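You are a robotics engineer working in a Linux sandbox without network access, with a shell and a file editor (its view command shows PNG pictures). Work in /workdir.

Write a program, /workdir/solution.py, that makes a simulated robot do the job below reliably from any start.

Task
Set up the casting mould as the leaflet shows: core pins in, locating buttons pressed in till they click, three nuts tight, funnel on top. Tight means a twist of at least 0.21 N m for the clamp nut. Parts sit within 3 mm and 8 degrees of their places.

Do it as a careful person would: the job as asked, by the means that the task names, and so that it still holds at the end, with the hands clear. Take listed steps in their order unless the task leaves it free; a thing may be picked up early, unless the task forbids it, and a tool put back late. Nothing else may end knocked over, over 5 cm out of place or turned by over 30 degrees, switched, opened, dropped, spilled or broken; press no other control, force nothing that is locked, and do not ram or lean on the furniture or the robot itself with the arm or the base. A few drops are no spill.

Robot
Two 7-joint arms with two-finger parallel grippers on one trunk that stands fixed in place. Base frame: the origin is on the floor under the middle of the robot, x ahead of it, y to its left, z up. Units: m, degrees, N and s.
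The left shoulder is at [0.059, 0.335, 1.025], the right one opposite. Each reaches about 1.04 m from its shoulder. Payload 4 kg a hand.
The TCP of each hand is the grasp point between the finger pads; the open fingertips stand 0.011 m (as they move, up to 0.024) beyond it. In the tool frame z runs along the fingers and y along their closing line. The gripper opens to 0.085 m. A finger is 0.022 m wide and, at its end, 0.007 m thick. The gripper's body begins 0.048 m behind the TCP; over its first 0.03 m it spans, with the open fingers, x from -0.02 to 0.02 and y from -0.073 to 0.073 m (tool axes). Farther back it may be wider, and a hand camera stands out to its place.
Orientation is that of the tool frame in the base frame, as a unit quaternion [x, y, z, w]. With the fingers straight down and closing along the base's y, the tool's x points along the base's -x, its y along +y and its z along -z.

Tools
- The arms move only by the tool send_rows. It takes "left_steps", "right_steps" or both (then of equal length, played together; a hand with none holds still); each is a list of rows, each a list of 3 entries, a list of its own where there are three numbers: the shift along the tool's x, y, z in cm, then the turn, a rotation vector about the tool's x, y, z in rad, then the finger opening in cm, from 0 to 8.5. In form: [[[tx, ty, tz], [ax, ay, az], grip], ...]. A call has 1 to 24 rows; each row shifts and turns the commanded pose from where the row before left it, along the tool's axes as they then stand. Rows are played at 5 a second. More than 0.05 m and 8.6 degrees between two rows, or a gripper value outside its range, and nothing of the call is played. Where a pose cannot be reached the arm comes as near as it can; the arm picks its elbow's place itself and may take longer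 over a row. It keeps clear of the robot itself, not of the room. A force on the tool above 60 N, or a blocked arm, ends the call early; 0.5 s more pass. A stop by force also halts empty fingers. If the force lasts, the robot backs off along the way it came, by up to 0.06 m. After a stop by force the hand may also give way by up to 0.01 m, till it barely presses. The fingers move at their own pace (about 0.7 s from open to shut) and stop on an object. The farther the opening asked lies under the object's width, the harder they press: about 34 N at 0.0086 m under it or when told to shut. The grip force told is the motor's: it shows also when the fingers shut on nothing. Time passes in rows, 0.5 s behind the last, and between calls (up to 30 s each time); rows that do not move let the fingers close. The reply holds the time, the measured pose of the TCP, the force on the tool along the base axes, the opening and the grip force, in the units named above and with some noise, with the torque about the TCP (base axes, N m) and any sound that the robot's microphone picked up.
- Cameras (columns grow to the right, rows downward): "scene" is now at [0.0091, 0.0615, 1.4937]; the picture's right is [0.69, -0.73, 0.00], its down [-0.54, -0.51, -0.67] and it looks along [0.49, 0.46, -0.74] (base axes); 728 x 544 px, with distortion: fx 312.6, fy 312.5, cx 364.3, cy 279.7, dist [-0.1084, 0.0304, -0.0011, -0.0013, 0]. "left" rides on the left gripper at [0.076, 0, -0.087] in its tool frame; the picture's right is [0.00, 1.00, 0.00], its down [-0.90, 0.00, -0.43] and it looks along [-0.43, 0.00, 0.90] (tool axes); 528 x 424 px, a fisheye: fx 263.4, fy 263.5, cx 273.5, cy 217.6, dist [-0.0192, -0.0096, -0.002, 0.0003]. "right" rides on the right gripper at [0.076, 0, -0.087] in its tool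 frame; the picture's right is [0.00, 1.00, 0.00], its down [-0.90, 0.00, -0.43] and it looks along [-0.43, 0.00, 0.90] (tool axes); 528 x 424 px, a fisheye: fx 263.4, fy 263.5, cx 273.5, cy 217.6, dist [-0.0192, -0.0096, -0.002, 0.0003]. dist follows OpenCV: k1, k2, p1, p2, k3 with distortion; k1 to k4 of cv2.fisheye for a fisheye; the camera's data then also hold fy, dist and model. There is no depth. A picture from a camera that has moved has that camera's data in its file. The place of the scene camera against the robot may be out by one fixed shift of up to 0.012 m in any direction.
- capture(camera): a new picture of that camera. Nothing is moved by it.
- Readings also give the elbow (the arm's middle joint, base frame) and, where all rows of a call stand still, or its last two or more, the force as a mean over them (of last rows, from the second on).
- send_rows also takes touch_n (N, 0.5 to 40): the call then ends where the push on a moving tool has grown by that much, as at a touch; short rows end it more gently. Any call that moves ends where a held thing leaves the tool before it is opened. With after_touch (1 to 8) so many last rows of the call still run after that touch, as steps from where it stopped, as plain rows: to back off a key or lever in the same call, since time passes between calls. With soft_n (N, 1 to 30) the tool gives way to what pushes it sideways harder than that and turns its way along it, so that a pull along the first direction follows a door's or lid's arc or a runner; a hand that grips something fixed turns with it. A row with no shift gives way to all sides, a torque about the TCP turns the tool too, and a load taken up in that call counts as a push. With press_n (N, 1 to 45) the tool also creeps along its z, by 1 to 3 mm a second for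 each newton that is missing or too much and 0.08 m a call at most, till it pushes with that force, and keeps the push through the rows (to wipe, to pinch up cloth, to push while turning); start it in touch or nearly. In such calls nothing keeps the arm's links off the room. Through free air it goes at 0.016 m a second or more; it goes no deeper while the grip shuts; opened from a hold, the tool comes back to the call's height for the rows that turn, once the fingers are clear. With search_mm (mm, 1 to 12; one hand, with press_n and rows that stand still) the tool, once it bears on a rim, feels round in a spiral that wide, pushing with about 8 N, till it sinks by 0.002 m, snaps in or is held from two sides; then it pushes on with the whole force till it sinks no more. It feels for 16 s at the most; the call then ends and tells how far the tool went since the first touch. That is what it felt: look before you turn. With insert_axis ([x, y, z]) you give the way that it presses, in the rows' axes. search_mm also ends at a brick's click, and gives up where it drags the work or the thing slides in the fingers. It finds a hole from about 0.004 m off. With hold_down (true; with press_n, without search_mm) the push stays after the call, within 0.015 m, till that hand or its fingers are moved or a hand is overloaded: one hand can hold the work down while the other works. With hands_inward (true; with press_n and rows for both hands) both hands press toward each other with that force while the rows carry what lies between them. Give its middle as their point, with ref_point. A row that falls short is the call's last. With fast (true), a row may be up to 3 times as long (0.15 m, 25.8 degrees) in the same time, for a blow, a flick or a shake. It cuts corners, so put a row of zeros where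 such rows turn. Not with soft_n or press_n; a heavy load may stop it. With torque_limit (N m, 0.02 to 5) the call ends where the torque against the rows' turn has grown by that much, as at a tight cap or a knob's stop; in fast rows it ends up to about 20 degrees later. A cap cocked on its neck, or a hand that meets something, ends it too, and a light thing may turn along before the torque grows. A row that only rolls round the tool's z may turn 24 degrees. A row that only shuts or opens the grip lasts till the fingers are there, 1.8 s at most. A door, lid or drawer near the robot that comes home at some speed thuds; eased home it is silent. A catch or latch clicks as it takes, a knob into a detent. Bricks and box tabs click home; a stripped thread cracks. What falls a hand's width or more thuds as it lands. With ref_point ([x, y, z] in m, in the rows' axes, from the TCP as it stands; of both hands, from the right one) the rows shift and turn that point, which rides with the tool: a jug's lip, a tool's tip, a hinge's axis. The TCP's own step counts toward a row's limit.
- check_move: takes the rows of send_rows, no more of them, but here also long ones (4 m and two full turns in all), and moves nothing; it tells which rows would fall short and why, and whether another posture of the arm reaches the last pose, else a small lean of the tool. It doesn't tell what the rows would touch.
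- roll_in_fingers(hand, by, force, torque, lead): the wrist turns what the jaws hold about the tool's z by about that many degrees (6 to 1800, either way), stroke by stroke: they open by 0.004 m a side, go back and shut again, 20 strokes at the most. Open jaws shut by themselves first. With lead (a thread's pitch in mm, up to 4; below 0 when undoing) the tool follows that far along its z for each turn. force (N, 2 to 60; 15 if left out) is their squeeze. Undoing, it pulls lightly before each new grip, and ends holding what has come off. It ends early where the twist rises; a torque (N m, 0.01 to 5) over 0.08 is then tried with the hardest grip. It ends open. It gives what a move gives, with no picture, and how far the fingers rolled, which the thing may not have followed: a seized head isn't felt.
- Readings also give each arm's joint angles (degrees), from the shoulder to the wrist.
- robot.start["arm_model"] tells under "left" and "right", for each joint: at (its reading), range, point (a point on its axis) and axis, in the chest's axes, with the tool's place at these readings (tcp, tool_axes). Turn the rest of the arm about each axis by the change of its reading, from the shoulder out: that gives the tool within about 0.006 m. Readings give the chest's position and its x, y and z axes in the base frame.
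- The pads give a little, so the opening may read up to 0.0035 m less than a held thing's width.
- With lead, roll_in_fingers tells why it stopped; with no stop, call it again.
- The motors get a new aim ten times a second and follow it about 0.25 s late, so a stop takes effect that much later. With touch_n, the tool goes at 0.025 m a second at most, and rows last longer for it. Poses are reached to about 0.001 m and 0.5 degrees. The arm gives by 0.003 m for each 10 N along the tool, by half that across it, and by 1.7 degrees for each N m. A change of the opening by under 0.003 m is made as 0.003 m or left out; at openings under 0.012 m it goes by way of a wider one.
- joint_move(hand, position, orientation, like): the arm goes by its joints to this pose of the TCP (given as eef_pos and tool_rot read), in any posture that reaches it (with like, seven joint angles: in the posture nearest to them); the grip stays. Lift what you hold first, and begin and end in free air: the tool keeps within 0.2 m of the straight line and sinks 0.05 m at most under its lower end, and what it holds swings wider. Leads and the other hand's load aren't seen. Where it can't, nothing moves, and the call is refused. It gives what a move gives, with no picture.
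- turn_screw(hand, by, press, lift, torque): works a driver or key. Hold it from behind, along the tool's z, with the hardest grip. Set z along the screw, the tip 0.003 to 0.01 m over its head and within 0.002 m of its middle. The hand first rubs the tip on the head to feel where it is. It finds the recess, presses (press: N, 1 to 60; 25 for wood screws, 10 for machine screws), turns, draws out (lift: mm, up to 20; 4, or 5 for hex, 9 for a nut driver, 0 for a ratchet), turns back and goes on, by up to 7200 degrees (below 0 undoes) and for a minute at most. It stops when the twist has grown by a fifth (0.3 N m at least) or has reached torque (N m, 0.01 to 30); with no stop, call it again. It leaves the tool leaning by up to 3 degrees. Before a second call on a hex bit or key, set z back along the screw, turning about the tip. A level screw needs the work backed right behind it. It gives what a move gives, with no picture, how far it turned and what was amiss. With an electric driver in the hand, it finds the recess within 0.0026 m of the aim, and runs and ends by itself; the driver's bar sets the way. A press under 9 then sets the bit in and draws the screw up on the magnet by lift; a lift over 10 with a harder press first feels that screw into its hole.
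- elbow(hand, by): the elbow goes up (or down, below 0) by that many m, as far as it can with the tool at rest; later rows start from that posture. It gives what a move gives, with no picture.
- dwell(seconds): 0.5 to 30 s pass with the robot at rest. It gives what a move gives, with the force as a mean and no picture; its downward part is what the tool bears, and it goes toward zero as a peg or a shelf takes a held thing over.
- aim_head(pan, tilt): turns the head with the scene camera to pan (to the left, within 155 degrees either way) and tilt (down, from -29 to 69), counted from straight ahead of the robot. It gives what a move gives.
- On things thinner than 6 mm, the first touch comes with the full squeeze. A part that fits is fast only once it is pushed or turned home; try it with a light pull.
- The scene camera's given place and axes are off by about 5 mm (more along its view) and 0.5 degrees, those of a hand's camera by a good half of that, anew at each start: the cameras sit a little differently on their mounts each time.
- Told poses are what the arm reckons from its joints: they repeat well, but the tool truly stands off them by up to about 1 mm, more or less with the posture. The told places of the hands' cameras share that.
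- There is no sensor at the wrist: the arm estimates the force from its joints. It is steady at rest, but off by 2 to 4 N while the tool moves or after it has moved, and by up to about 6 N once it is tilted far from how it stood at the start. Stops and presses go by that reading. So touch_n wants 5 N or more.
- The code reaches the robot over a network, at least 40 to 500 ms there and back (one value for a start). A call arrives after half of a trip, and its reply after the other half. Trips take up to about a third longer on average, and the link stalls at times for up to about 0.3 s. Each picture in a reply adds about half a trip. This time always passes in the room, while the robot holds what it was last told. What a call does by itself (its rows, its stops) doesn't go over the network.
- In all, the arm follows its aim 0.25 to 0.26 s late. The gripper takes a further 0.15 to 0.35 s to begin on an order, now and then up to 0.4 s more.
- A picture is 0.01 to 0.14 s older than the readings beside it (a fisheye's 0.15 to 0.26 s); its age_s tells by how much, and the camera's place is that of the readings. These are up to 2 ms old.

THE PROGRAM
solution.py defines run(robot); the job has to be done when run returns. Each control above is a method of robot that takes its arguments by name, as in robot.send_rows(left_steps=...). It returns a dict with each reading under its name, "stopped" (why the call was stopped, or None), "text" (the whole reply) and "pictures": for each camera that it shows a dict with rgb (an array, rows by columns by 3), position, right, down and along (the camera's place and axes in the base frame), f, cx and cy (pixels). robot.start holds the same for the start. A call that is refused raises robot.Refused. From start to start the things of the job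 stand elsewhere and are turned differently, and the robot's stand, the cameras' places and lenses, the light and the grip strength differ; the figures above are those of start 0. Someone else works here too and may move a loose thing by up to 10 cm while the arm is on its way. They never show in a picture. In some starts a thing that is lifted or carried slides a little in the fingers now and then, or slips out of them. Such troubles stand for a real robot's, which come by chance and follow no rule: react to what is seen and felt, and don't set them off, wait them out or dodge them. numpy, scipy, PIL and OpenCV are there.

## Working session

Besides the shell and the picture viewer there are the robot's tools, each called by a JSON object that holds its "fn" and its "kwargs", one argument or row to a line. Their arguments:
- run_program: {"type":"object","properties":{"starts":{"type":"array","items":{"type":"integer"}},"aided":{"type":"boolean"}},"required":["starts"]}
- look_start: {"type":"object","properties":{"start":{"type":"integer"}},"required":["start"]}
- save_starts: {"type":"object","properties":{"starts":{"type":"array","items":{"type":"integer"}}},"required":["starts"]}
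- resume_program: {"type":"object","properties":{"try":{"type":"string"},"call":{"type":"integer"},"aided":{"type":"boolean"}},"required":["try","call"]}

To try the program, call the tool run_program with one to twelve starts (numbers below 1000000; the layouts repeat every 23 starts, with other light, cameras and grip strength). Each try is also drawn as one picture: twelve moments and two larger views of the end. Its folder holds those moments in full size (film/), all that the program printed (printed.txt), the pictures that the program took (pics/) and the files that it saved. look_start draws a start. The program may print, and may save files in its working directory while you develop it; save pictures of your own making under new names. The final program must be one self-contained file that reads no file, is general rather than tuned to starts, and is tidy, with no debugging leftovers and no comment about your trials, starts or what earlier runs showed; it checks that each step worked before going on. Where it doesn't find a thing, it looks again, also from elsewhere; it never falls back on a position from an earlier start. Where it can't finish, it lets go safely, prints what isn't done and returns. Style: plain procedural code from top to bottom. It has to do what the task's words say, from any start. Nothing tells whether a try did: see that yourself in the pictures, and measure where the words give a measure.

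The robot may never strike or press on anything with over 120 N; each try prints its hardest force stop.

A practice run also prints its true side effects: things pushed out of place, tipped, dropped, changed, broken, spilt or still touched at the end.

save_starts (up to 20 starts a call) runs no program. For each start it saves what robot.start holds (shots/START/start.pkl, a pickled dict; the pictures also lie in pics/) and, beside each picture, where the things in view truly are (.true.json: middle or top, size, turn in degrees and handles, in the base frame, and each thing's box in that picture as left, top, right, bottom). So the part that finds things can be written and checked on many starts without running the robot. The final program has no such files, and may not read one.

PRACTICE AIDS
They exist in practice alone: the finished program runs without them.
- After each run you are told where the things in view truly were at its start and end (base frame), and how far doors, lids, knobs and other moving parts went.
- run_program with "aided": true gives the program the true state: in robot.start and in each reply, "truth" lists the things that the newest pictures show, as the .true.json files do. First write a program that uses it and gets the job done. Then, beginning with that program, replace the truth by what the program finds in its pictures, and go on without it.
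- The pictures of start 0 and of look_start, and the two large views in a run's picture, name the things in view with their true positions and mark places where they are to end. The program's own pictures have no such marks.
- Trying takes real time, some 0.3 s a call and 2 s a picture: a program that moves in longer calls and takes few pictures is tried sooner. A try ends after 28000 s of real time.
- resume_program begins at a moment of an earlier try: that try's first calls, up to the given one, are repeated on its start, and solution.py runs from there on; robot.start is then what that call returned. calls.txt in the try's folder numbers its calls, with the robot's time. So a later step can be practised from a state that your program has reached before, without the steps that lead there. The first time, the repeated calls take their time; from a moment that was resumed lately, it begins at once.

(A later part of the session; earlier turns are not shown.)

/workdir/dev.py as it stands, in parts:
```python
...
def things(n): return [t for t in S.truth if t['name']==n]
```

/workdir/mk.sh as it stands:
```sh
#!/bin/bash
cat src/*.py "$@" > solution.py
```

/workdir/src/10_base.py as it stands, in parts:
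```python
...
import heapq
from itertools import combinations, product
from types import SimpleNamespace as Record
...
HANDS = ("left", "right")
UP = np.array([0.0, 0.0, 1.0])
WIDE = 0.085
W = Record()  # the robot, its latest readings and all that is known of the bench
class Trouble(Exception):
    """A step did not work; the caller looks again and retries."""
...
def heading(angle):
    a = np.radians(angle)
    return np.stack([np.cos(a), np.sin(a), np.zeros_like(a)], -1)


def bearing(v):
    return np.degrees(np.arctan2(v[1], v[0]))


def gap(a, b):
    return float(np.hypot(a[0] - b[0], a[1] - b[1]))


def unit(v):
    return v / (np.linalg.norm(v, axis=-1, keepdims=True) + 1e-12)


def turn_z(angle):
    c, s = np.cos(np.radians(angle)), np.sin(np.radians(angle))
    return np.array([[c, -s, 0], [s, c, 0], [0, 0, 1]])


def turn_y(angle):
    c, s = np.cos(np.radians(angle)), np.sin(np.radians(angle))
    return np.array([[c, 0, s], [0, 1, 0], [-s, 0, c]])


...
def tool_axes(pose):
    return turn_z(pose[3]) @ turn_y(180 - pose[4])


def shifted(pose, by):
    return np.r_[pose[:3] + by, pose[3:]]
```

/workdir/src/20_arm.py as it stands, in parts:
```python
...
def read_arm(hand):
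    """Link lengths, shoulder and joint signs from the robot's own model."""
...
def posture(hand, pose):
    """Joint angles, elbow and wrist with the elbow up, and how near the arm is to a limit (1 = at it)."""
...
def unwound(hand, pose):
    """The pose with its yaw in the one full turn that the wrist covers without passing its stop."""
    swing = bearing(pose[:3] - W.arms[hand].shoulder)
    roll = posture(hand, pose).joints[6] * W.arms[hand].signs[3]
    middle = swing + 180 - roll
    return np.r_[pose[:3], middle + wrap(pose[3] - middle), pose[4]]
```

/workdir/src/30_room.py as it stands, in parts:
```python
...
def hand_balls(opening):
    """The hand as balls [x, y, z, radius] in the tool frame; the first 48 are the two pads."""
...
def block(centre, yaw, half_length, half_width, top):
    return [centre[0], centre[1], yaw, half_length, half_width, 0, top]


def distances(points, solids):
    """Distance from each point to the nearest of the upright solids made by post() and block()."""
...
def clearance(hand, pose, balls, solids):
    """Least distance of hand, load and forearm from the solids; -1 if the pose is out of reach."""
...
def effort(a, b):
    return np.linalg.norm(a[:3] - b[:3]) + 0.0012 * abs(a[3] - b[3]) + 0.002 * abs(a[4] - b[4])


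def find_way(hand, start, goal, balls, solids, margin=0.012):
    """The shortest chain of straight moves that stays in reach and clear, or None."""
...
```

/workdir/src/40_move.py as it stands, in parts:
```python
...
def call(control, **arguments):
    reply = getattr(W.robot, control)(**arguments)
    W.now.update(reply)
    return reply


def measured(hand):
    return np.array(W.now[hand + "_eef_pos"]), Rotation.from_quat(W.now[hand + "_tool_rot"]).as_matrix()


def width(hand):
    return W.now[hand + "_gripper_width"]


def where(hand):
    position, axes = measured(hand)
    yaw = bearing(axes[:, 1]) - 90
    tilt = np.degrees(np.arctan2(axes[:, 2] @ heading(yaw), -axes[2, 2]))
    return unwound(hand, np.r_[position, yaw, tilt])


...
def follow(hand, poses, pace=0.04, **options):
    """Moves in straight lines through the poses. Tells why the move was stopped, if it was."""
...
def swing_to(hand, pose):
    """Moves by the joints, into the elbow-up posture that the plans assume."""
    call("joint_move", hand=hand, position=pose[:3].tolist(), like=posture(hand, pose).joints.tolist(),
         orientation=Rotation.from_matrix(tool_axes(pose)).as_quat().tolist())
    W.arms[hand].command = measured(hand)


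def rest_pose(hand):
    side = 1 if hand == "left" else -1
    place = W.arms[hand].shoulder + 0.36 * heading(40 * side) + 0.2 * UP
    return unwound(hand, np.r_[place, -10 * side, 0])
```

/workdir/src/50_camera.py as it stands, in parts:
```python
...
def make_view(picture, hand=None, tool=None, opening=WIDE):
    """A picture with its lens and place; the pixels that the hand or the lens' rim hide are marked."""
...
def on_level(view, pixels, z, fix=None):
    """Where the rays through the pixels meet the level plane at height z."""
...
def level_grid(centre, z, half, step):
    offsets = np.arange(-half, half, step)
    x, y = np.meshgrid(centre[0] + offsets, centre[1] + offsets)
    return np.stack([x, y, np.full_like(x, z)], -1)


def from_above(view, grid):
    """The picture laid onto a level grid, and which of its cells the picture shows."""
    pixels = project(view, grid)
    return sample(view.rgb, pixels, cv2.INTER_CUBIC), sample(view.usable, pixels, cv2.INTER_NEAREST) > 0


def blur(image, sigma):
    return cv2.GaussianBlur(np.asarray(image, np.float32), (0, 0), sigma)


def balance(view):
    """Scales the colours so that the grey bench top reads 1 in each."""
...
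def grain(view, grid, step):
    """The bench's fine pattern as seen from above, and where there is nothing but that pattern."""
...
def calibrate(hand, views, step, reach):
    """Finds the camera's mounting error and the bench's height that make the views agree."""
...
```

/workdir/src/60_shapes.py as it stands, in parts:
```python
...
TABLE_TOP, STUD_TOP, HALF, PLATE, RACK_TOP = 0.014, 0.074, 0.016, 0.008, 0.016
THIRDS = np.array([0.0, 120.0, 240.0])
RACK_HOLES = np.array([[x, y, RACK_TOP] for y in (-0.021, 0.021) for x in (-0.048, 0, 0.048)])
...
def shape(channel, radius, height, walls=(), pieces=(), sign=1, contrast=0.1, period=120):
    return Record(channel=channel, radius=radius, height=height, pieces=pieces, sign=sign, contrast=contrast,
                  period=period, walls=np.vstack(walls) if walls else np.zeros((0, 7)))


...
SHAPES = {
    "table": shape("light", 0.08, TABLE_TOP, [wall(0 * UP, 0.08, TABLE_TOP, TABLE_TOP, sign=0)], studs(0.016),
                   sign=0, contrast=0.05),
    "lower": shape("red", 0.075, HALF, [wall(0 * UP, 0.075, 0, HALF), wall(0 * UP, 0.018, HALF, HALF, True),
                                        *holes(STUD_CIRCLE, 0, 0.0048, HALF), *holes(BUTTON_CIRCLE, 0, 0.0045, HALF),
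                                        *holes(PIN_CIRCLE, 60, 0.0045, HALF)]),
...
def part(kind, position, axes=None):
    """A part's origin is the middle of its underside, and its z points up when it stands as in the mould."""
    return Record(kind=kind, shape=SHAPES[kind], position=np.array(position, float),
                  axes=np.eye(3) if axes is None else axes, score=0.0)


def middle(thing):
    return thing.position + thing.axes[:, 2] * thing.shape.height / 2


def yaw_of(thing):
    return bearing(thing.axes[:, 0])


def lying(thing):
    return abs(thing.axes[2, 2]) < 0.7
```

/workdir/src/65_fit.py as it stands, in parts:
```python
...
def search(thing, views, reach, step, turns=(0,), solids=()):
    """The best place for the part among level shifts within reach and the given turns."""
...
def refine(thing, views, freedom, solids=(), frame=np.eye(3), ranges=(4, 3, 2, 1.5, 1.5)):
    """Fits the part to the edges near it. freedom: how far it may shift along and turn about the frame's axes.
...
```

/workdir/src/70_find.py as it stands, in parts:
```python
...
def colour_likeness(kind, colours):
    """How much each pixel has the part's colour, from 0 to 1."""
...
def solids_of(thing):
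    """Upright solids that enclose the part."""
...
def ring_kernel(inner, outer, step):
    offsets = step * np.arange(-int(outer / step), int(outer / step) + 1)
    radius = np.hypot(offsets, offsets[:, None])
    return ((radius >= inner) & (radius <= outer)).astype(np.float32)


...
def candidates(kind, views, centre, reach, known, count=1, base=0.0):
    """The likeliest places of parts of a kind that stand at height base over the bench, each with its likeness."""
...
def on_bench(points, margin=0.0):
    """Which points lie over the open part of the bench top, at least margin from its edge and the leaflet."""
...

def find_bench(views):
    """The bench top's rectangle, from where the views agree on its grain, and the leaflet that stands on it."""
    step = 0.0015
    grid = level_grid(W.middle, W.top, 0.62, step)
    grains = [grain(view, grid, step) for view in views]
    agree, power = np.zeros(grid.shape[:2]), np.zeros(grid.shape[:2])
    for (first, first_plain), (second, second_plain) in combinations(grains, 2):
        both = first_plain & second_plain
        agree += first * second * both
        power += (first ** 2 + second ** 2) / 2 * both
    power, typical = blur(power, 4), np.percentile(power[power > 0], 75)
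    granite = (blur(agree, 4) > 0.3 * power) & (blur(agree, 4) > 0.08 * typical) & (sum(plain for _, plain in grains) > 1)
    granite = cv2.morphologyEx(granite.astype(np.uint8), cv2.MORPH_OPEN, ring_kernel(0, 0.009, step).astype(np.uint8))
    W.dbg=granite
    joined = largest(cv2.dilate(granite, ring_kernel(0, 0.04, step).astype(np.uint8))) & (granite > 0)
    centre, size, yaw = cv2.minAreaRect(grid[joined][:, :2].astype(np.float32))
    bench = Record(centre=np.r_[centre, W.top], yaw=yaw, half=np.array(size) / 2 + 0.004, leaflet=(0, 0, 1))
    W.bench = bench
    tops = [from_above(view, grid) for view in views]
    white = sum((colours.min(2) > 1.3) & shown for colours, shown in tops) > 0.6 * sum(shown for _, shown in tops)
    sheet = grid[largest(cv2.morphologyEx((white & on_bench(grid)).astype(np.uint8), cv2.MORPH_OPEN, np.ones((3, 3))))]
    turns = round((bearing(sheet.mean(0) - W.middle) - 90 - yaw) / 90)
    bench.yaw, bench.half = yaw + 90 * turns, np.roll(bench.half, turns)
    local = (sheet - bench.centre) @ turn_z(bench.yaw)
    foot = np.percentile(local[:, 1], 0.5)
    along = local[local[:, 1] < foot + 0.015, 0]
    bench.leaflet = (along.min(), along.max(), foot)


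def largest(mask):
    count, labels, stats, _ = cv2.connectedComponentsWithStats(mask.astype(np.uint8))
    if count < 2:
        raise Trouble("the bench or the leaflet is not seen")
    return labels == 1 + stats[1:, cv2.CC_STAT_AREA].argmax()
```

View /workdir/v/a.png

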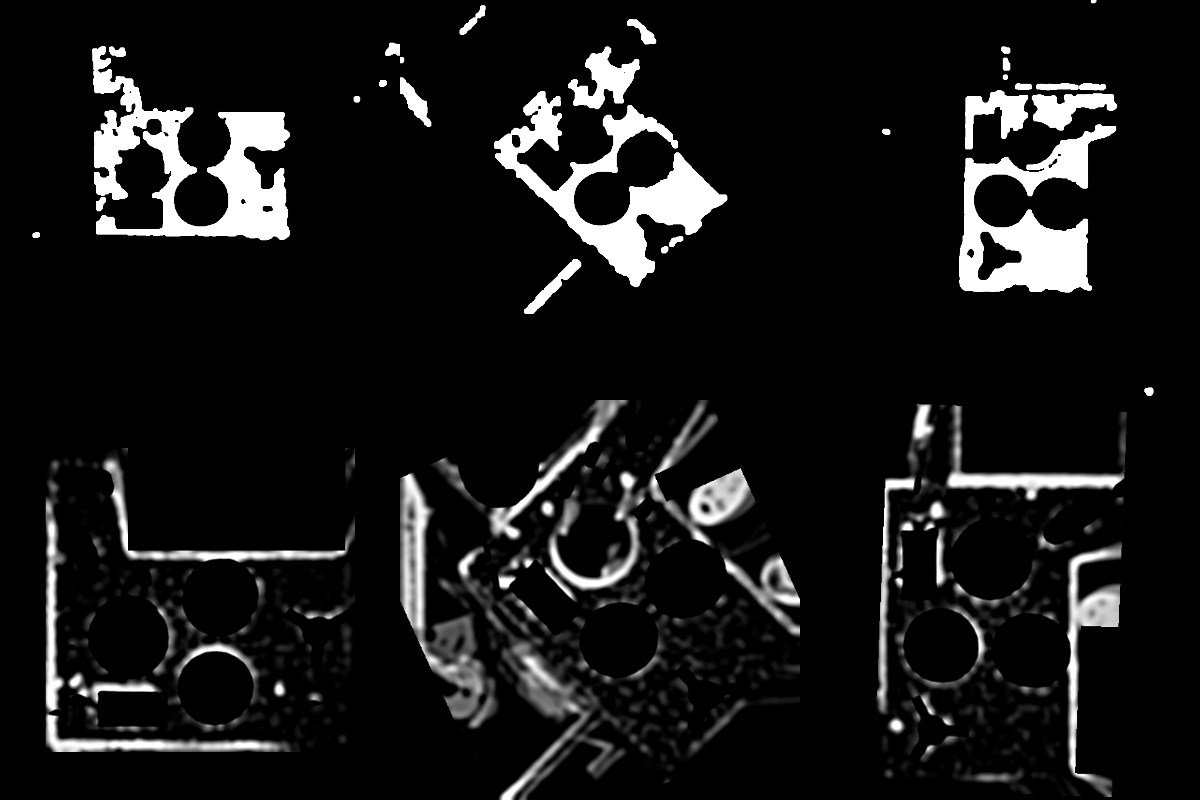

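```bash
cd /workdir; python3 - <<'E'
s=open('src/70_find.py').read()
i=s.index('def find_bench(views):'); j=s.index('def largest(mask):')
s=s[:i]+'''def find_bench(views, yaw):
    """The bench top's rectangle, from where the views agree on its grain, and the leaflet that stands on it."""
    step = 0.0015
    grid = level_grid(W.middle, W.top, 0.62, step)
    grains = [(np.array(np.gradient(pattern)), plain) for pattern, plain in (grain(view, grid, step) for view in views)]
    agree, count = np.zeros((3, *grid.shape[:2])), np.zeros(grid.shape[:2])
    for (a, a_plain), (b, b_plain) in combinations(grains, 2):
        both = a_plain & b_plain
        agree += both * np.array([a[0] * b[0], a[1] * b[1], (a[0] * b[1] + a[1] * b[0]) / 2])
        count += both
    xx, yy, xy = [blur(product, 5) / (blur(count, 5) + 0.2) for product in agree]
    mean, spread = (xx + yy) / 2, np.hypot((xx - yy) / 2, xy)
    speckled = mean - spread
    typical = np.percentile(speckled[np.linalg.norm(grid - W.middle, axis=2) < 0.2], 80)
    granite = (speckled > 0.12 * typical) & (speckled > 0.2 * mean) & (count > 0)
    granite = cv2.morphologyEx(granite.astype(np.uint8), cv2.MORPH_OPEN, ring_kernel(0, 0.008, step).astype(np.uint8))
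    joined = largest(cv2.dilate(granite, ring_kernel(0, 0.03, step).astype(np.uint8))) & (granite > 0)
    W.dbg=granite*100+joined*155
    local = grid[joined] @ turn_z(yaw)
    low, high = np.percentile(local, [0.2, 99.8], axis=0)
    bench = W.bench = Record(centre=turn_z(yaw) @ (low + high) / 2, yaw=yaw, half=(high - low)[:2] / 2, leaflet=(0, 0, 1))
    tops = [from_above(view, grid) for view in views]
    white = sum((colours.min(2) > 1.3) & shown for colours, shown in tops) > 0.6 * sum(shown for _, shown in tops)
    sheet = grid[largest(cv2.morphologyEx((white & on_bench(grid)).astype(np.uint8), cv2.MORPH_OPEN, np.ones((3, 3))))]
    turns = round((bearing(sheet.mean(0) - bench.centre) - 90 - yaw) / 180) * 2
    bench.yaw = yaw + 90 * turns
    local = (sheet - bench.centre) @ turn_z(bench.yaw)
    foot = np.percentile(local[:, 1], 0.5)
    along = local[local[:, 1] < foot + 0.015, 0]
    bench.leaflet = (along.min(), along.max(), foot)


'''+s[j:]
s+='''

def furniture():
    """The bench, the leaning leaflet, and a wall taken to stand behind each edge that faces away from the robot."""
    if W.bench is None:
        return [block(W.middle, 0, 3, 3, W.top + LEAFLET_HEIGHT)]
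    bench, axes = W.bench, turn_z(W.bench.yaw)
    solids = [block(W.middle, 0, 3, 3, W.top)]
    left, right, foot = bench.leaflet
    for k in range(12):
        depth = 0.2 - 0.0112 * k
        centre = bench.centre + axes @ [(left + right) / 2, foot + 0.2 - depth / 2, 0]
        solids.append(block(centre, bench.yaw, (right - left) / 2, depth / 2, W.top + LEAFLET_HEIGHT * (k + 1) / 12))
    for side in range(4):
        out, reach = heading(bench.yaw + 90 * side), bench.half[side % 2]
        if bench.centre @ out + reach > 0:
            solids.append(block(bench.centre + (reach + 0.525) * out, bench.yaw + 90 * side, 0.5, 2, 3))
    return solids


def solids(*skip):
    return furniture() + [solid for thing in W.things if not any(thing is other for other in skip)
                          for solid in solids_of(thing)]


def red_disc(view):
    """Rough place of the lower mould half from its look and its known size, or None."""
    colours = blur(view.rgb, 1)
    colours = colours / np.median(colours[(view.usable > 0) & (np.ptp(colours, axis=2) < 0.3 * colours.max(2))], axis=0)
    red = (colour_likeness("lower", colours) > 0.5) & (view.usable > 0) & (colours[..., 0] > 0.3)
    red = cv2.morphologyEx(red.astype(np.uint8), cv2.MORPH_CLOSE, np.ones((5, 5)))
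    if red.sum() < 400:
        return None
    rim = cv2.convexHull(cv2.findNonZero(largest(red).astype(np.uint8)))[:, 0]
    if cv2.contourArea(rim) < 400 or not cv2.erode(view.usable, np.ones((5, 5)))[rim[:, 1], rim[:, 0]].all():
        return None
    camera = eye(view)[0]
    spots = on_level(view, rim.astype(float), camera[2] - 1) - camera
    centre, sides, _ = cv2.minAreaRect(spots[:, :2].astype(np.float32))
    across = np.ptp(spots @ heading(bearing(centre) + 90))
    if min(sides) < 0.7 * max(sides):
        return None
    return camera + np.r_[centre, -1] * 2 * SHAPES["lower"].radius / across - HALF / 2 * UP
'''
open('src/70_find.py','w').write(s)
s=open('src/60_shapes.py').read()
s=s.replace("THIRDS =","LEAFLET_HEIGHT = 0.265\nTHIRDS =",1)
open('src/60_shapes.py','w').write(s)
E
cat > src/75_look.py <<'E'


# ---------------------------------------------------------------- looking

CAMERA = np.array([0.076, 0.0, -0.087])


def balls_of(hand):
    arm = W.arms[hand]
    balls = hand_balls(min(arm.opening, WIDE) if arm.held is None else width(hand))
    return balls if arm.held is None else np.vstack([balls, arm.held.balls])


def travel(hand, goal, around=None, pace=0.04):
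    """Takes the hand to the pose by a clear way, after the other hand has made room."""
    for other in HANDS:
        if other != hand and gap(measured(other)[0], rest_pose(other)) > 0.05:
            go(other, rest_pose(other), solids(), 0.04)
    go(hand, goal, solids() if around is None else around, pace)


def go(hand, goal, around, pace):
    goal = unwound(hand, goal)
    way = find_way(hand, where(hand), goal, balls_of(hand), around)
    if way is None:
        raise Trouble("no clear way for the %s hand" % hand)
    stopped = follow(hand, way, pace)
    if stopped or effort(where(hand), goal) > 0.012:
        raise Trouble("the %s hand did not get there: %s" % (hand, stopped or "it fell short"))


def in_sight(pose, target, around):
    camera = pose[:3] + tool_axes(pose) @ CAMERA
    return distances(np.linspace(target, camera, 40)[2:], around).min() > 0.004


def look_poses(hand, target, spot, around, hiding, tilts=(0, 15, 30, 45, -20), prefer=None):
    """Clear poses that have the target at this spot of the tool frame, the handiest first."""
    here, balls, options = where(hand), balls_of(hand), []
    for yaw, tilt in product(range(0, 360, 15), tilts):
        pose = np.r_[0, 0, 0, yaw, tilt].astype(float)
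        pose = unwound(hand, shifted(pose, target - tool_axes(pose) @ spot))
        strain = posture(hand, pose).strain
        if strain < 0.98:
            options.append((effort(here, pose) + 0.006 * abs(tilt) + max(strain - 0.85, 0) + (prefer(pose) if prefer else 0), pose))
    return (pose for _, pose in sorted(options, key=lambda option: option[0])
            if clearance(hand, pose, balls, around) > 0.012 and in_sight(pose, target, hiding))


def look_at(hand, thing, earlier=(), nearness=1.0):
    """A close picture of the thing, from another side than the earlier ones."""
    target = middle(thing) + (0.012 * UP if thing.shape.radius > 0.02 else 0.004 * UP)
    spot = np.array([0.045, 0, 0.115] if thing.shape.radius > 0.03 else [0.04, 0, 0.055])

    def prefer(pose):
        sight = unit(pose[:3] + tool_axes(pose) @ CAMERA - target)
        return sum(2 * max(0, 0.55 - np.linalg.norm(sight - unit(eye(view)[0] - target))) for view in earlier)

    for farther in (0, 0.03, 0.07, 0.14):
        for pose in islice(look_poses(hand, target, spot + farther * UP, solids(), solids(thing), prefer=prefer), 3):
            if find_way(hand, where(hand), pose, balls_of(hand), solids()):
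                travel(hand, pose)
                return balance(capture(hand))
    raise Trouble("the %s hand cannot get a look at the %s" % (hand, thing.kind))


def overview(hand):
    """Pictures of the whole bench from above the leaflet's height."""
    shoulder = W.arms[hand].shoulder
    ahead, side = bearing(W.middle - shoulder), 1 if hand == "right" else -1
    poses = []
    for turn, tilt, back in ((35, 25, 0), (90, 10, 0.05), (270, 10, 0.05), (325, 25, 0)):
        place = shoulder + (np.clip(gap(W.middle, shoulder), 0.42, 0.5) - back) * heading(ahead)
        poses.append(unwound(hand, np.r_[place[:2], W.top + LEAFLET_HEIGHT + 0.055, ahead + side * turn, tilt]))
    views = []
    for pose in poses if effort(where(hand), poses[0]) < effort(where(hand), poses[-1]) else poses[::-1]:
        travel(hand, pose)
        views.append(capture(hand))
    return views


def find_station():
    """Where the job stands, by the red mould half as the head camera sees it."""
    pan, tilt = W.robot.start["head pan, tilt"]
    for turn, nod in ((0, 0), (30, 0), (-30, 0), (0, -15), (70, 0), (-70, 0), (110, 0), (-110, 0)):
        if turn or nod:
            call("aim_head", pan=float(np.clip(pan + turn, -150, 150)), tilt=tilt + nod)
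        place = red_disc(make_view(W.robot.capture(camera="scene")["pictures"]["scene"]))
        if place is not None and 0.5 < place[2] < 1.1 and gap(place, [0, 0]) < 1.1:
            return place
    raise Trouble("the mould is not in sight")


def fit(thing, views, reach=0.004, known=None):
    """Fits a part that rests on something to the pictures, from a rough place."""
    form = thing.shape
    hiding = [solid for other in (W.things if known is None else known) if other is not thing for solid in solids_of(other)]
    turning = lying(thing) or form.period > 0
    turns = np.arange(0, 360, 12) if lying(thing) else np.arange(0, form.period, 3) if form.period else (0,)
    found = search(thing, views, reach, 0.002 if form.radius > 0.02 else 0.001, turns, hiding)
    return refine(found, views, [0.005, 0.005, 0, 0, 0, 10 * turning], hiding)


def survey():
    """Sets the hand cameras right and finds the bench and everything on it."""
    W.middle = find_station()
    W.top, views = W.middle[2], []
    for hand in sorted(HANDS, key=lambda hand: gap(W.arms[hand].shoulder, W.middle)):
        if views and gap(W.arms[hand].shoulder, W.middle) > 0.85:
            continue
        fresh = overview(hand)
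        discs = [disc for disc in map(red_disc, fresh) if disc is not None]
        if discs and not views:
            W.middle = np.median(discs, axis=0)
            W.top = W.middle[2]
        views += [balance(view) for view in fresh]
        calibrate(hand, fresh, 0.0015, 0.018)
        calibrate(hand, fresh, 0.0012, 0.004)
        W.hands.append(hand)
    rack = fit(part("rack", candidates("rack", views, W.middle, 0.3, [])[0][0]), views, 0.008)
    find_bench(views, yaw_of(rack))
    W.things = [rack]
    for kind, count in (("lower", 1), ("upper", 1), ("plate", 1), ("table", 1), ("funnel", 1), ("nut", 3), ("pin", 3)):
        for place, likeness in candidates(kind, views, W.bench.centre, 0.45, W.things, count):
            if likeness > 0.4:
                W.things.append(fit(part(kind, place), views, 0.014 if kind == "funnel" else 0.007))
    return views
E
sed -i 's/^from itertools import combinations, product/from itertools import combinations, islice, product/' src/10_base.py
cat > devtail.py <<'E'

import pickle,time
PICS=[]; TAG=['']
_capture=capture
def capture(hand):
    call("dwell", seconds=0.5)
    o=W.robot.capture(camera=hand); c=dict(o['pictures'][hand])
    c.update(hand=hand,tag=TAG[0],truth=o.get('truth'),tool=measured(hand),width=width(hand),q=W.now[hand+'_joint angles'],pose=where(hand),time=W.now['time'])
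    PICS.append(c)
    return make_view(o["pictures"][hand], hand, measured(hand), width(hand))
def dump():
    pickle.dump(PICS,open('pics.pkl','wb'))
def begin(robot):
    W.robot,W.now,W.bench,W.things,W.hands=robot,dict(robot.start),None,[],[]
    W.arms={h:read_arm(h) for h in HANDS}
    for h in HANDS: W.arms[h].command=measured(h)
NAMES={'table':'mould table','lower':'lower mould half','upper':'upper mould half','plate':'clamp plate','funnel':'pouring funnel','nut':'clamp nut','pin':'core pin','button':'locating button'}
def truths(kind):
    out={}
    for c in [W.robot.start]+PICS:
        for t in c.get('truth') or []:
            if t['name']==NAMES[kind]: out[tuple(t['centre'])]=t
    return list(out.values())
np.set_printoptions(suppress=True,linewidth=200,precision=1)
E
cat > e5.py <<'E'
def run(robot):
    begin(robot)
    try:
        for h in HANDS: swing_to(h,rest_pose(h))
        TAG[0]='over'
        try: survey()
        except Trouble as e: print('survey',e); return
        b=W.bench; print('bench',b.half*1000,np.array(b.leaflet)*1000,round(W.top,4),[round(1000*min([gap(t.position,x['centre']) for x in truths(t.kind)]+[9])) for t in W.things[1:]])
        for t in truths('button'):
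            ax=turn_z(t['yaw'])@turn_y(t['tilt']); W.things.append(part('button',np.array(t['centre'])-0.01*ax[:,2],ax))
        jobs=[(min(W.hands,key=lambda h:gap(W.arms[h].shoulder,t.position)),t) for t in W.things]
        seen={}
        for h in W.hands[::-1]:
            for hh,t in jobs:
                seen[t.kind]=seen.get(t.kind,0)+(hh==h)
                if hh!=h or (t.kind in('nut','pin') and seen[t.kind]>1): continue
                V=[]; TAG[0]=t.kind
                for k in range({'button':3,'table':3,'pin':2}.get(t.kind,1)):
                    try: V.append(look_at(h,t,V)); PICS[-1]['target']=middle(t)
                    except Trouble as e: print(t.kind,e)
    finally: dump()
E
./mk.sh devtail.py e5.py
```

```text
(no output)
```

{"fn": "run_program", "kwargs": {
  "starts": [4,22],
  "aided": true
}}

```text
start 4: the program ran to its end; ended at 208 s after 93 calls; force stops 0; side effects: none; picture: runs/011_start4/film.png
truly, at the start (base frame, m): mould table middle [0.619, -0.138, 0.907], turned -135.0 degrees; lower mould half middle [0.668, 0.053, 0.878], turned -115.0 degrees; core pin middle [0.64, -0.271, 0.882], turned -69.0 degrees; core pin middle [0.413, -0.114, 0.882], turned 20.0 degrees; core pin middle [0.428, -0.063, 0.882], turned -179.0 degrees; upper mould half middle [0.801, -0.066, 0.878], turned -150.0 degrees; clamp plate middle [0.855, 0.159, 0.874], turned -104.0 degrees; pouring funnel middle [0.716, -0.355, 0.893], turned 18.0 degrees; locating button middle [0.529, -0.214, 0.877], turned -61.0 degrees; locating button middle [0.458, -0.166, 0.877], turned -154.0 degrees; locating button middle [0.688, -0.267, 0.877], turned -131.0 degrees; clamp nut middle [0.617, -0.312, 0.877], turned -42.0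 degrees; clamp nut middle [0.722, -0.205, 0.877], turned -121.0 degrees; clamp nut middle [0.566, -0.25, 0.877], turned 117.0 degrees
truly, at the end (base frame, m): mould table middle [0.619, -0.138, 0.907], turned -135.0 degrees; lower mould half middle [0.668, 0.053, 0.878], turned -115.0 degrees; core pin middle [0.64, -0.271, 0.882], turned -69.0 degrees; core pin middle [0.413, -0.114, 0.882], turned 20.0 degrees; core pin middle [0.428, -0.063, 0.882], turned -179.0 degrees; upper mould half middle [0.801, -0.066, 0.878], turned -150.0 degrees; clamp plate middle [0.855, 0.159, 0.874], turned -104.0 degrees; pouring funnel middle [0.716, -0.355, 0.893], turned 18.0 degrees; locating button middle [0.529, -0.214, 0.877], turned -61.0 degrees; locating button middle [0.458, -0.166, 0.877], turned -154.0 degrees; locating button middle [0.688, -0.267, 0.877], turned -131.0 degrees; clamp nut middle [0.617, -0.312, 0.877], turned -42.0 degrees; clamp nut middle [0.722, -0.205, 0.877], turned -121.0 degrees; clamp nut middle [0.566, -0.25, 0.877], turned 117.0 degrees; top drawer middle [0.723, -0.045, 0.738], slid to 0.0 (shut 0.0, open 0.445); leaflet middle [0.955, -0.177, 1.003], turned -135.0 degrees
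truly, parts that move: top drawer slides from 0 (shut) to 445 (open) mm: 0 at the start, 0 to 0 on the way, 0 at the end
bench [300.1 297. ] [-298.1  135.7  108.8] 0.8684 [2, 3, 12, 2, 4, 3, 4, 4, 3, 2, 2]

start 22: the program ran to its end; ended at 118 s after 75 calls; force stops 0; side effects: none; picture: runs/011_start22/film.png
truly, at the start (base frame, m): mould table middle [0.535, 0.39, 0.907], turned -90.0 degrees; lower mould half middle [0.435, 0.56, 0.878], turned -70.0 degrees; core pin middle [0.343, 0.421, 0.882], turned -126.0 degrees; core pin middle [0.516, 0.279, 0.882], turned 46.0 degrees; core pin middle [0.388, 0.25, 0.882], turned 68.0 degrees; upper mould half middle [0.613, 0.57, 0.878], turned -105.0 degrees; clamp plate middle [0.433, 0.73, 0.874], turned -87.0 degrees; pouring funnel middle [0.653, 0.341, 0.893], turned -84.0 degrees; locating button middle [0.346, 0.723, 0.877], turned -92.0 degrees; locating button middle [0.428, 0.288, 0.877], turned -37.0 degrees; locating button middle [0.619, 0.255, 0.877], turned 167.0 degrees; clamp nut middle [0.73, 0.304, 0.877], turned 48.0 degrees; clamp nut middle [0.818, 0.334, 0.877], turned -10.0 degrees; clamp nut middle [0.801, 0.248, 0.877], turned -68.0 degrees; fan setting middle [0.581, -0.1, 0.807], turned -90.0 degrees
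truly, at the end (base frame, m): mould table middle [0.535, 0.39, 0.907], turned -90.0 degrees; lower mould half middle [0.435, 0.56, 0.878], turned -70.0 degrees; core pin middle [0.343, 0.421, 0.882], turned -126.0 degrees; core pin middle [0.516, 0.279, 0.882], turned 46.0 degrees; core pin middle [0.388, 0.25, 0.882], turned 68.0 degrees; upper mould half middle [0.613, 0.57, 0.878], turned -105.0 degrees; clamp plate middle [0.433, 0.73, 0.874], turned -87.0 degrees; pouring funnel middle [0.653, 0.341, 0.893], turned -84.0 degrees; locating button middle [0.346, 0.723, 0.877], turned -92.0 degrees; locating button middle [0.428, 0.288, 0.877], turned -37.0 degrees; locating button middle [0.619, 0.255, 0.877], turned 167.0 degrees; clamp nut middle [0.73, 0.304, 0.877], turned 48.0 degrees; clamp nut middle [0.818, 0.334, 0.877], turned -10.0 degrees; clamp nut middle [0.801, 0.248, 0.877], turned -68.0 degrees; top drawer middle [0.543, 0.53, 0.738], slid to 0.0 (shut 0.0, open 0.445); leaflet middle [0.801, 0.6, 1.003], turned -90.0 degrees
truly, parts that move: top drawer slides from 0 (shut) to 445 (open) mm: 0 at the start, 0 to 0 on the way, 0 at the end; second drawer slides from 0 (shut) to 445 (open) mm: 0 at the start, 0 to 0 on the way, 0 at the end
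bench [303.  234.5] [-286.1   12.4  160. ] 0.8678 [1, 1, 15, 0, 4, 1, 1, 204, 1, 4, 75]
```

```bash
cd /workdir && ls && wc -l src/*.py && cat mk.sh && cat src/10_base.py src/20_arm.py src/30_room.py
```

```text
dev.py
devtail.py
e1.py
e2.py
e3.py
e4.py
e5.py
geo.py
kin.py
mk.sh
mont.py
off.py
pics
runs
shots
solution.py
src
start0
t_cal.py
t_find.py
t_fit.py
t_ik.py
tab.py
v
   68 src/10_base.py
   43 src/20_arm.py
   97 src/30_room.py
   85 src/40_move.py
  156 src/50_camera.py
  101 src/60_shapes.py
  154 src/65_fit.py
  200 src/70_find.py
  127 src/75_look.py
 1031 total
#!/bin/bash
cat src/*.py "$@" > solution.py
"""Sets up the casting mould in the leaflet's order.

Lengths are in m and angles in degrees. A hand pose is [x, y, z, yaw, tilt]: the hand camera looks along
yaw, the fingers lean that way by tilt, and they always close along a level line.
"""
import heapq
from itertools import combinations, islice, product
from types import SimpleNamespace as Record

import cv2
import numpy as np
from scipy.optimize import least_squares
from scipy.spatial.transform import Rotation

HANDS = ("left", "right")
UP = np.array([0.0, 0.0, 1.0])
WIDE = 0.085

W = Record()  # the robot, its latest readings and all that is known of the bench


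class Trouble(Exception):
    """A step did not work; the caller looks again and retries."""


# ---------------------------------------------------------------- geometry

def wrap(angle, period=360.0):
    return (angle + period / 2) % period - period / 2


def heading(angle):
    a = np.radians(angle)
    return np.stack([np.cos(a), np.sin(a), np.zeros_like(a)], -1)


def bearing(v):
    return np.degrees(np.arctan2(v[1], v[0]))


def gap(a, b):
    return float(np.hypot(a[0] - b[0], a[1] - b[1]))


def unit(v):
    return v / (np.linalg.norm(v, axis=-1, keepdims=True) + 1e-12)


def turn_z(angle):
    c, s = np.cos(np.radians(angle)), np.sin(np.radians(angle))
    return np.array([[c, -s, 0], [s, c, 0], [0, 0, 1]])


def turn_y(angle):
    c, s = np.cos(np.radians(angle)), np.sin(np.radians(angle))
    return np.array([[c, 0, s], [0, 1, 0], [-s, 0, c]])


def turn_by(rotvec):
    return cv2.Rodrigues(np.array(rotvec, float))[0]


def tool_axes(pose):
    return turn_z(pose[3]) @ turn_y(180 - pose[4])


def shifted(pose, by):
    return np.r_[pose[:3] + by, pose[3:]]


# ---------------------------------------------------------------- the arm's reach

def read_arm(hand):
    """Link lengths, shoulder and joint signs from the robot's own model."""
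    model = W.robot.start["arm_model"][hand]
    points, axes = np.array(model["point"]), np.array(model["axis"])
    links = [UP, points[3] - points[1], points[5] - points[3], np.array(model["tcp"]) - points[5]]
    return Record(shoulder=np.r_[points[0, :2], points[1, 2]] + W.robot.start["chest position"],
                  lengths=[np.linalg.norm(link) for link in links[1:]],
                  signs=[np.sign(axes[2 * i] @ links[i]) for i in range(4)],
                  opening=WIDE, command=None, camera_fix=None, held=None)


def posture(hand, pose):
    """Joint angles, elbow and wrist with the elbow up, and how near the arm is to a limit (1 = at it)."""
    arm = W.arms[hand]
    upper, fore, tool = arm.lengths
    axes = tool_axes(pose)
    wrist = pose[:3] - tool * axes[:, 2]
    to_wrist = wrist - arm.shoulder
    span, level, swing = np.linalg.norm(to_wrist), np.hypot(*to_wrist[:2]), bearing(to_wrist)
    bend = np.arccos(np.clip((span ** 2 - upper ** 2 - fore ** 2) / (2 * upper * fore), -1, 1))
    lean = np.arctan2(level, to_wrist[2]) - np.arctan2(fore * np.sin(bend), upper + fore * np.cos(bend))
    lean, bend = np.degrees([lean, bend])
    elbow = arm.shoulder + upper * turn_z(swing) @ turn_y(lean)[:, 2]
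    m = turn_y(-lean - bend) @ turn_z(-swing) @ axes
    twist, nod = bearing(m[:, 2]), np.degrees(np.arccos(np.clip(m[2, 2], -1, 1)))
    roll = np.degrees(np.arctan2(-m[2, 1], m[2, 0]))
    s = arm.signs
    joints = np.array([s[0] * swing, lean, 0, bend, s[2] * twist, nod, s[3] * roll])
    strain = max(abs(span - 0.5) / 0.222, abs(nod - 66) / 47, abs(twist) / 115, abs(roll) / 164,
                 abs(swing) / 140, 0.19 / max(level, 0.01))
    return Record(joints=joints, elbow=elbow, wrist=wrist, strain=strain)


def unwound(hand, pose):
    """The pose with its yaw in the one full turn that the wrist covers without passing its stop."""
    swing = bearing(pose[:3] - W.arms[hand].shoulder)
    roll = posture(hand, pose).joints[6] * W.arms[hand].signs[3]
    middle = swing + 180 - roll
    return np.r_[pose[:3], middle + wrap(pose[3] - middle), pose[4]]


# ---------------------------------------------------------------- keeping clear of things

def tip_reach(opening):
    """How far the fingertips stand beyond the TCP; they swing forward as they shut."""
    return np.sqrt(0.0575 ** 2 - (opening / 2 - 0.0057) ** 2) - 0.0332


def hand_balls(opening):
    """The hand as balls [x, y, z, radius] in the tool frame; the first 48 are the two pads."""
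    half, tip = opening * 500, tip_reach(opening) * 1000
    outer = 63 - 8 * (1 - opening / WIDE)
    finger = [(x, half + 3.5, tip - 3.5 - 4.4 * k, 3.5) for x in (-7.8, 0, 7.8) for k in range(8)]
    links = [(x, half + 8.5, tip - 11 - 6 * k, 5) for x in (-3, 3) for k in range(6)]
    links += [(x, half + y, tip - z, 7) for x in (-6.5, 6.5) for y, z in ((8, 44), (16, 47), (25, 50))]
    for s in np.linspace(0.17, 1, 6):
        links.append((0, (half + 25) * (1 - s) + outer * s, (tip - 50) * (1 - s) - (70 + half * 0.45) * s, 9))
        links += [(x, (half + 7.5) * (1 - s) + 13 * s, (tip - 48) * (1 - s) - 78 * s, 7) for x in (-12.5, 12.5)]
    links += [(0, 20, -70, 20), (0, 40, -86, 16), (-38, 8, -96, 16), (-38, 8, -112, 16), (50, 26, -155, 25)]
    body = [(0, 0, -68, 20), (80, 0, -98, 20), (55, 0, -112, 12), (50, 0, -155, 25)]
    body += [(x, y, -110, 14) for x, y, _ in 25 * heading(np.arange(0, 360, 45))]
    body += [(0, 0, -z, 41 if z < 200 else 49) for z in range(135, 320, 30)]
    mirror = np.array([1, -1, 1, 1])
    return np.vstack([finger, finger * mirror, links, links * mirror, body]) / 1000


def post(centre, radius, top):
    return [centre[0], centre[1], 0, 0, 0, radius, top]


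def block(centre, yaw, half_length, half_width, top):
    return [centre[0], centre[1], yaw, half_length, half_width, 0, top]


def distances(points, solids):
    """Distance from each point to the nearest of the upright solids made by post() and block()."""
    solids = np.asarray(solids)
    dx, dy = points[:, :1] - solids[:, 0], points[:, 1:2] - solids[:, 1]
    c, s = np.cos(np.radians(solids[:, 2])), np.sin(np.radians(solids[:, 2]))
    u, v = np.abs(dx * c + dy * s) - solids[:, 3], np.abs(dy * c - dx * s) - solids[:, 4]
    side = np.hypot(np.maximum(u, 0), np.maximum(v, 0)) + np.minimum(np.maximum(u, v), 0) - solids[:, 5]
    above = points[:, 2:] - solids[:, 6]
    return (np.hypot(np.maximum(side, 0), np.maximum(above, 0)) + np.minimum(np.maximum(side, above), 0)).min(1)


def clearance(hand, pose, balls, solids):
    """Least distance of hand, load and forearm from the solids; -1 if the pose is out of reach."""
    arm = posture(hand, pose)
    if arm.strain > 1:
        return -1.0
    forearm = np.linspace(arm.wrist, arm.elbow, 5)
    points = np.vstack([balls[:, :3] @ tool_axes(pose).T + pose[:3], forearm])
    return float((distances(points, solids) - np.r_[balls[:, 3], [0.06] * 5]).min())


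def effort(a, b):
    return np.linalg.norm(a[:3] - b[:3]) + 0.0012 * abs(a[3] - b[3]) + 0.002 * abs(a[4] - b[4])


def find_way(hand, start, goal, balls, solids, margin=0.012):
    """The shortest chain of straight moves that stays in reach and clear, or None."""
    shoulder = W.arms[hand].shoulder
    nodes = [start, goal]
    tilts = {start[4], goal[4]} | (set() if W.arms[hand].held else {0.0})
    for end in (start, goal):
        inward = heading(bearing(shoulder - end[:3]))
        for lift in (0.0, 0.03, 0.07, 0.12, 0.2, 0.3):
            for pull in (-0.1, 0.0, 0.04, 0.1, 0.22):
                nodes += [np.r_[end[:3] + lift * UP + pull * inward, end[3], tilt] for tilt in tilts]
    nodes = nodes[:2] + [n for n in nodes[2:] if clearance(hand, n, balls, solids) > margin]
    ends = [(end, clearance(hand, end, balls, solids)) for end in (start, goal)]

    def free(a, b):
        count = int(effort(a, b) / 0.012) + 2
        for s in sorted(np.linspace(0, 1, count + 1)[1:-1], key=lambda s: abs(s - 0.5)):
            pose = a + s * (b - a)
            need = min([margin] + [room - 0.001 + 0.15 * effort(pose, end) for end, room in ends])
            if clearance(hand, pose, balls, solids) < need:
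                return False
        return True

    ways, offers = {}, [(0.0, 0.0, 0, [])]
    for _ in range(1500):
        if not offers:
            break
        _, cost, i, before = heapq.heappop(offers)
        if i in ways or (before and not free(nodes[before[-1]], nodes[i])):
            continue
        ways[i] = before + [i]
        if i == 1:
            return [nodes[k] for k in ways[i][1:]]
        for k, node in enumerate(nodes):
            if k not in ways:
                total = cost + effort(nodes[i], node) + 0.03
                heapq.heappush(offers, (total + 1.3 * effort(node, goal), total, k, ways[i]))
    return None
```

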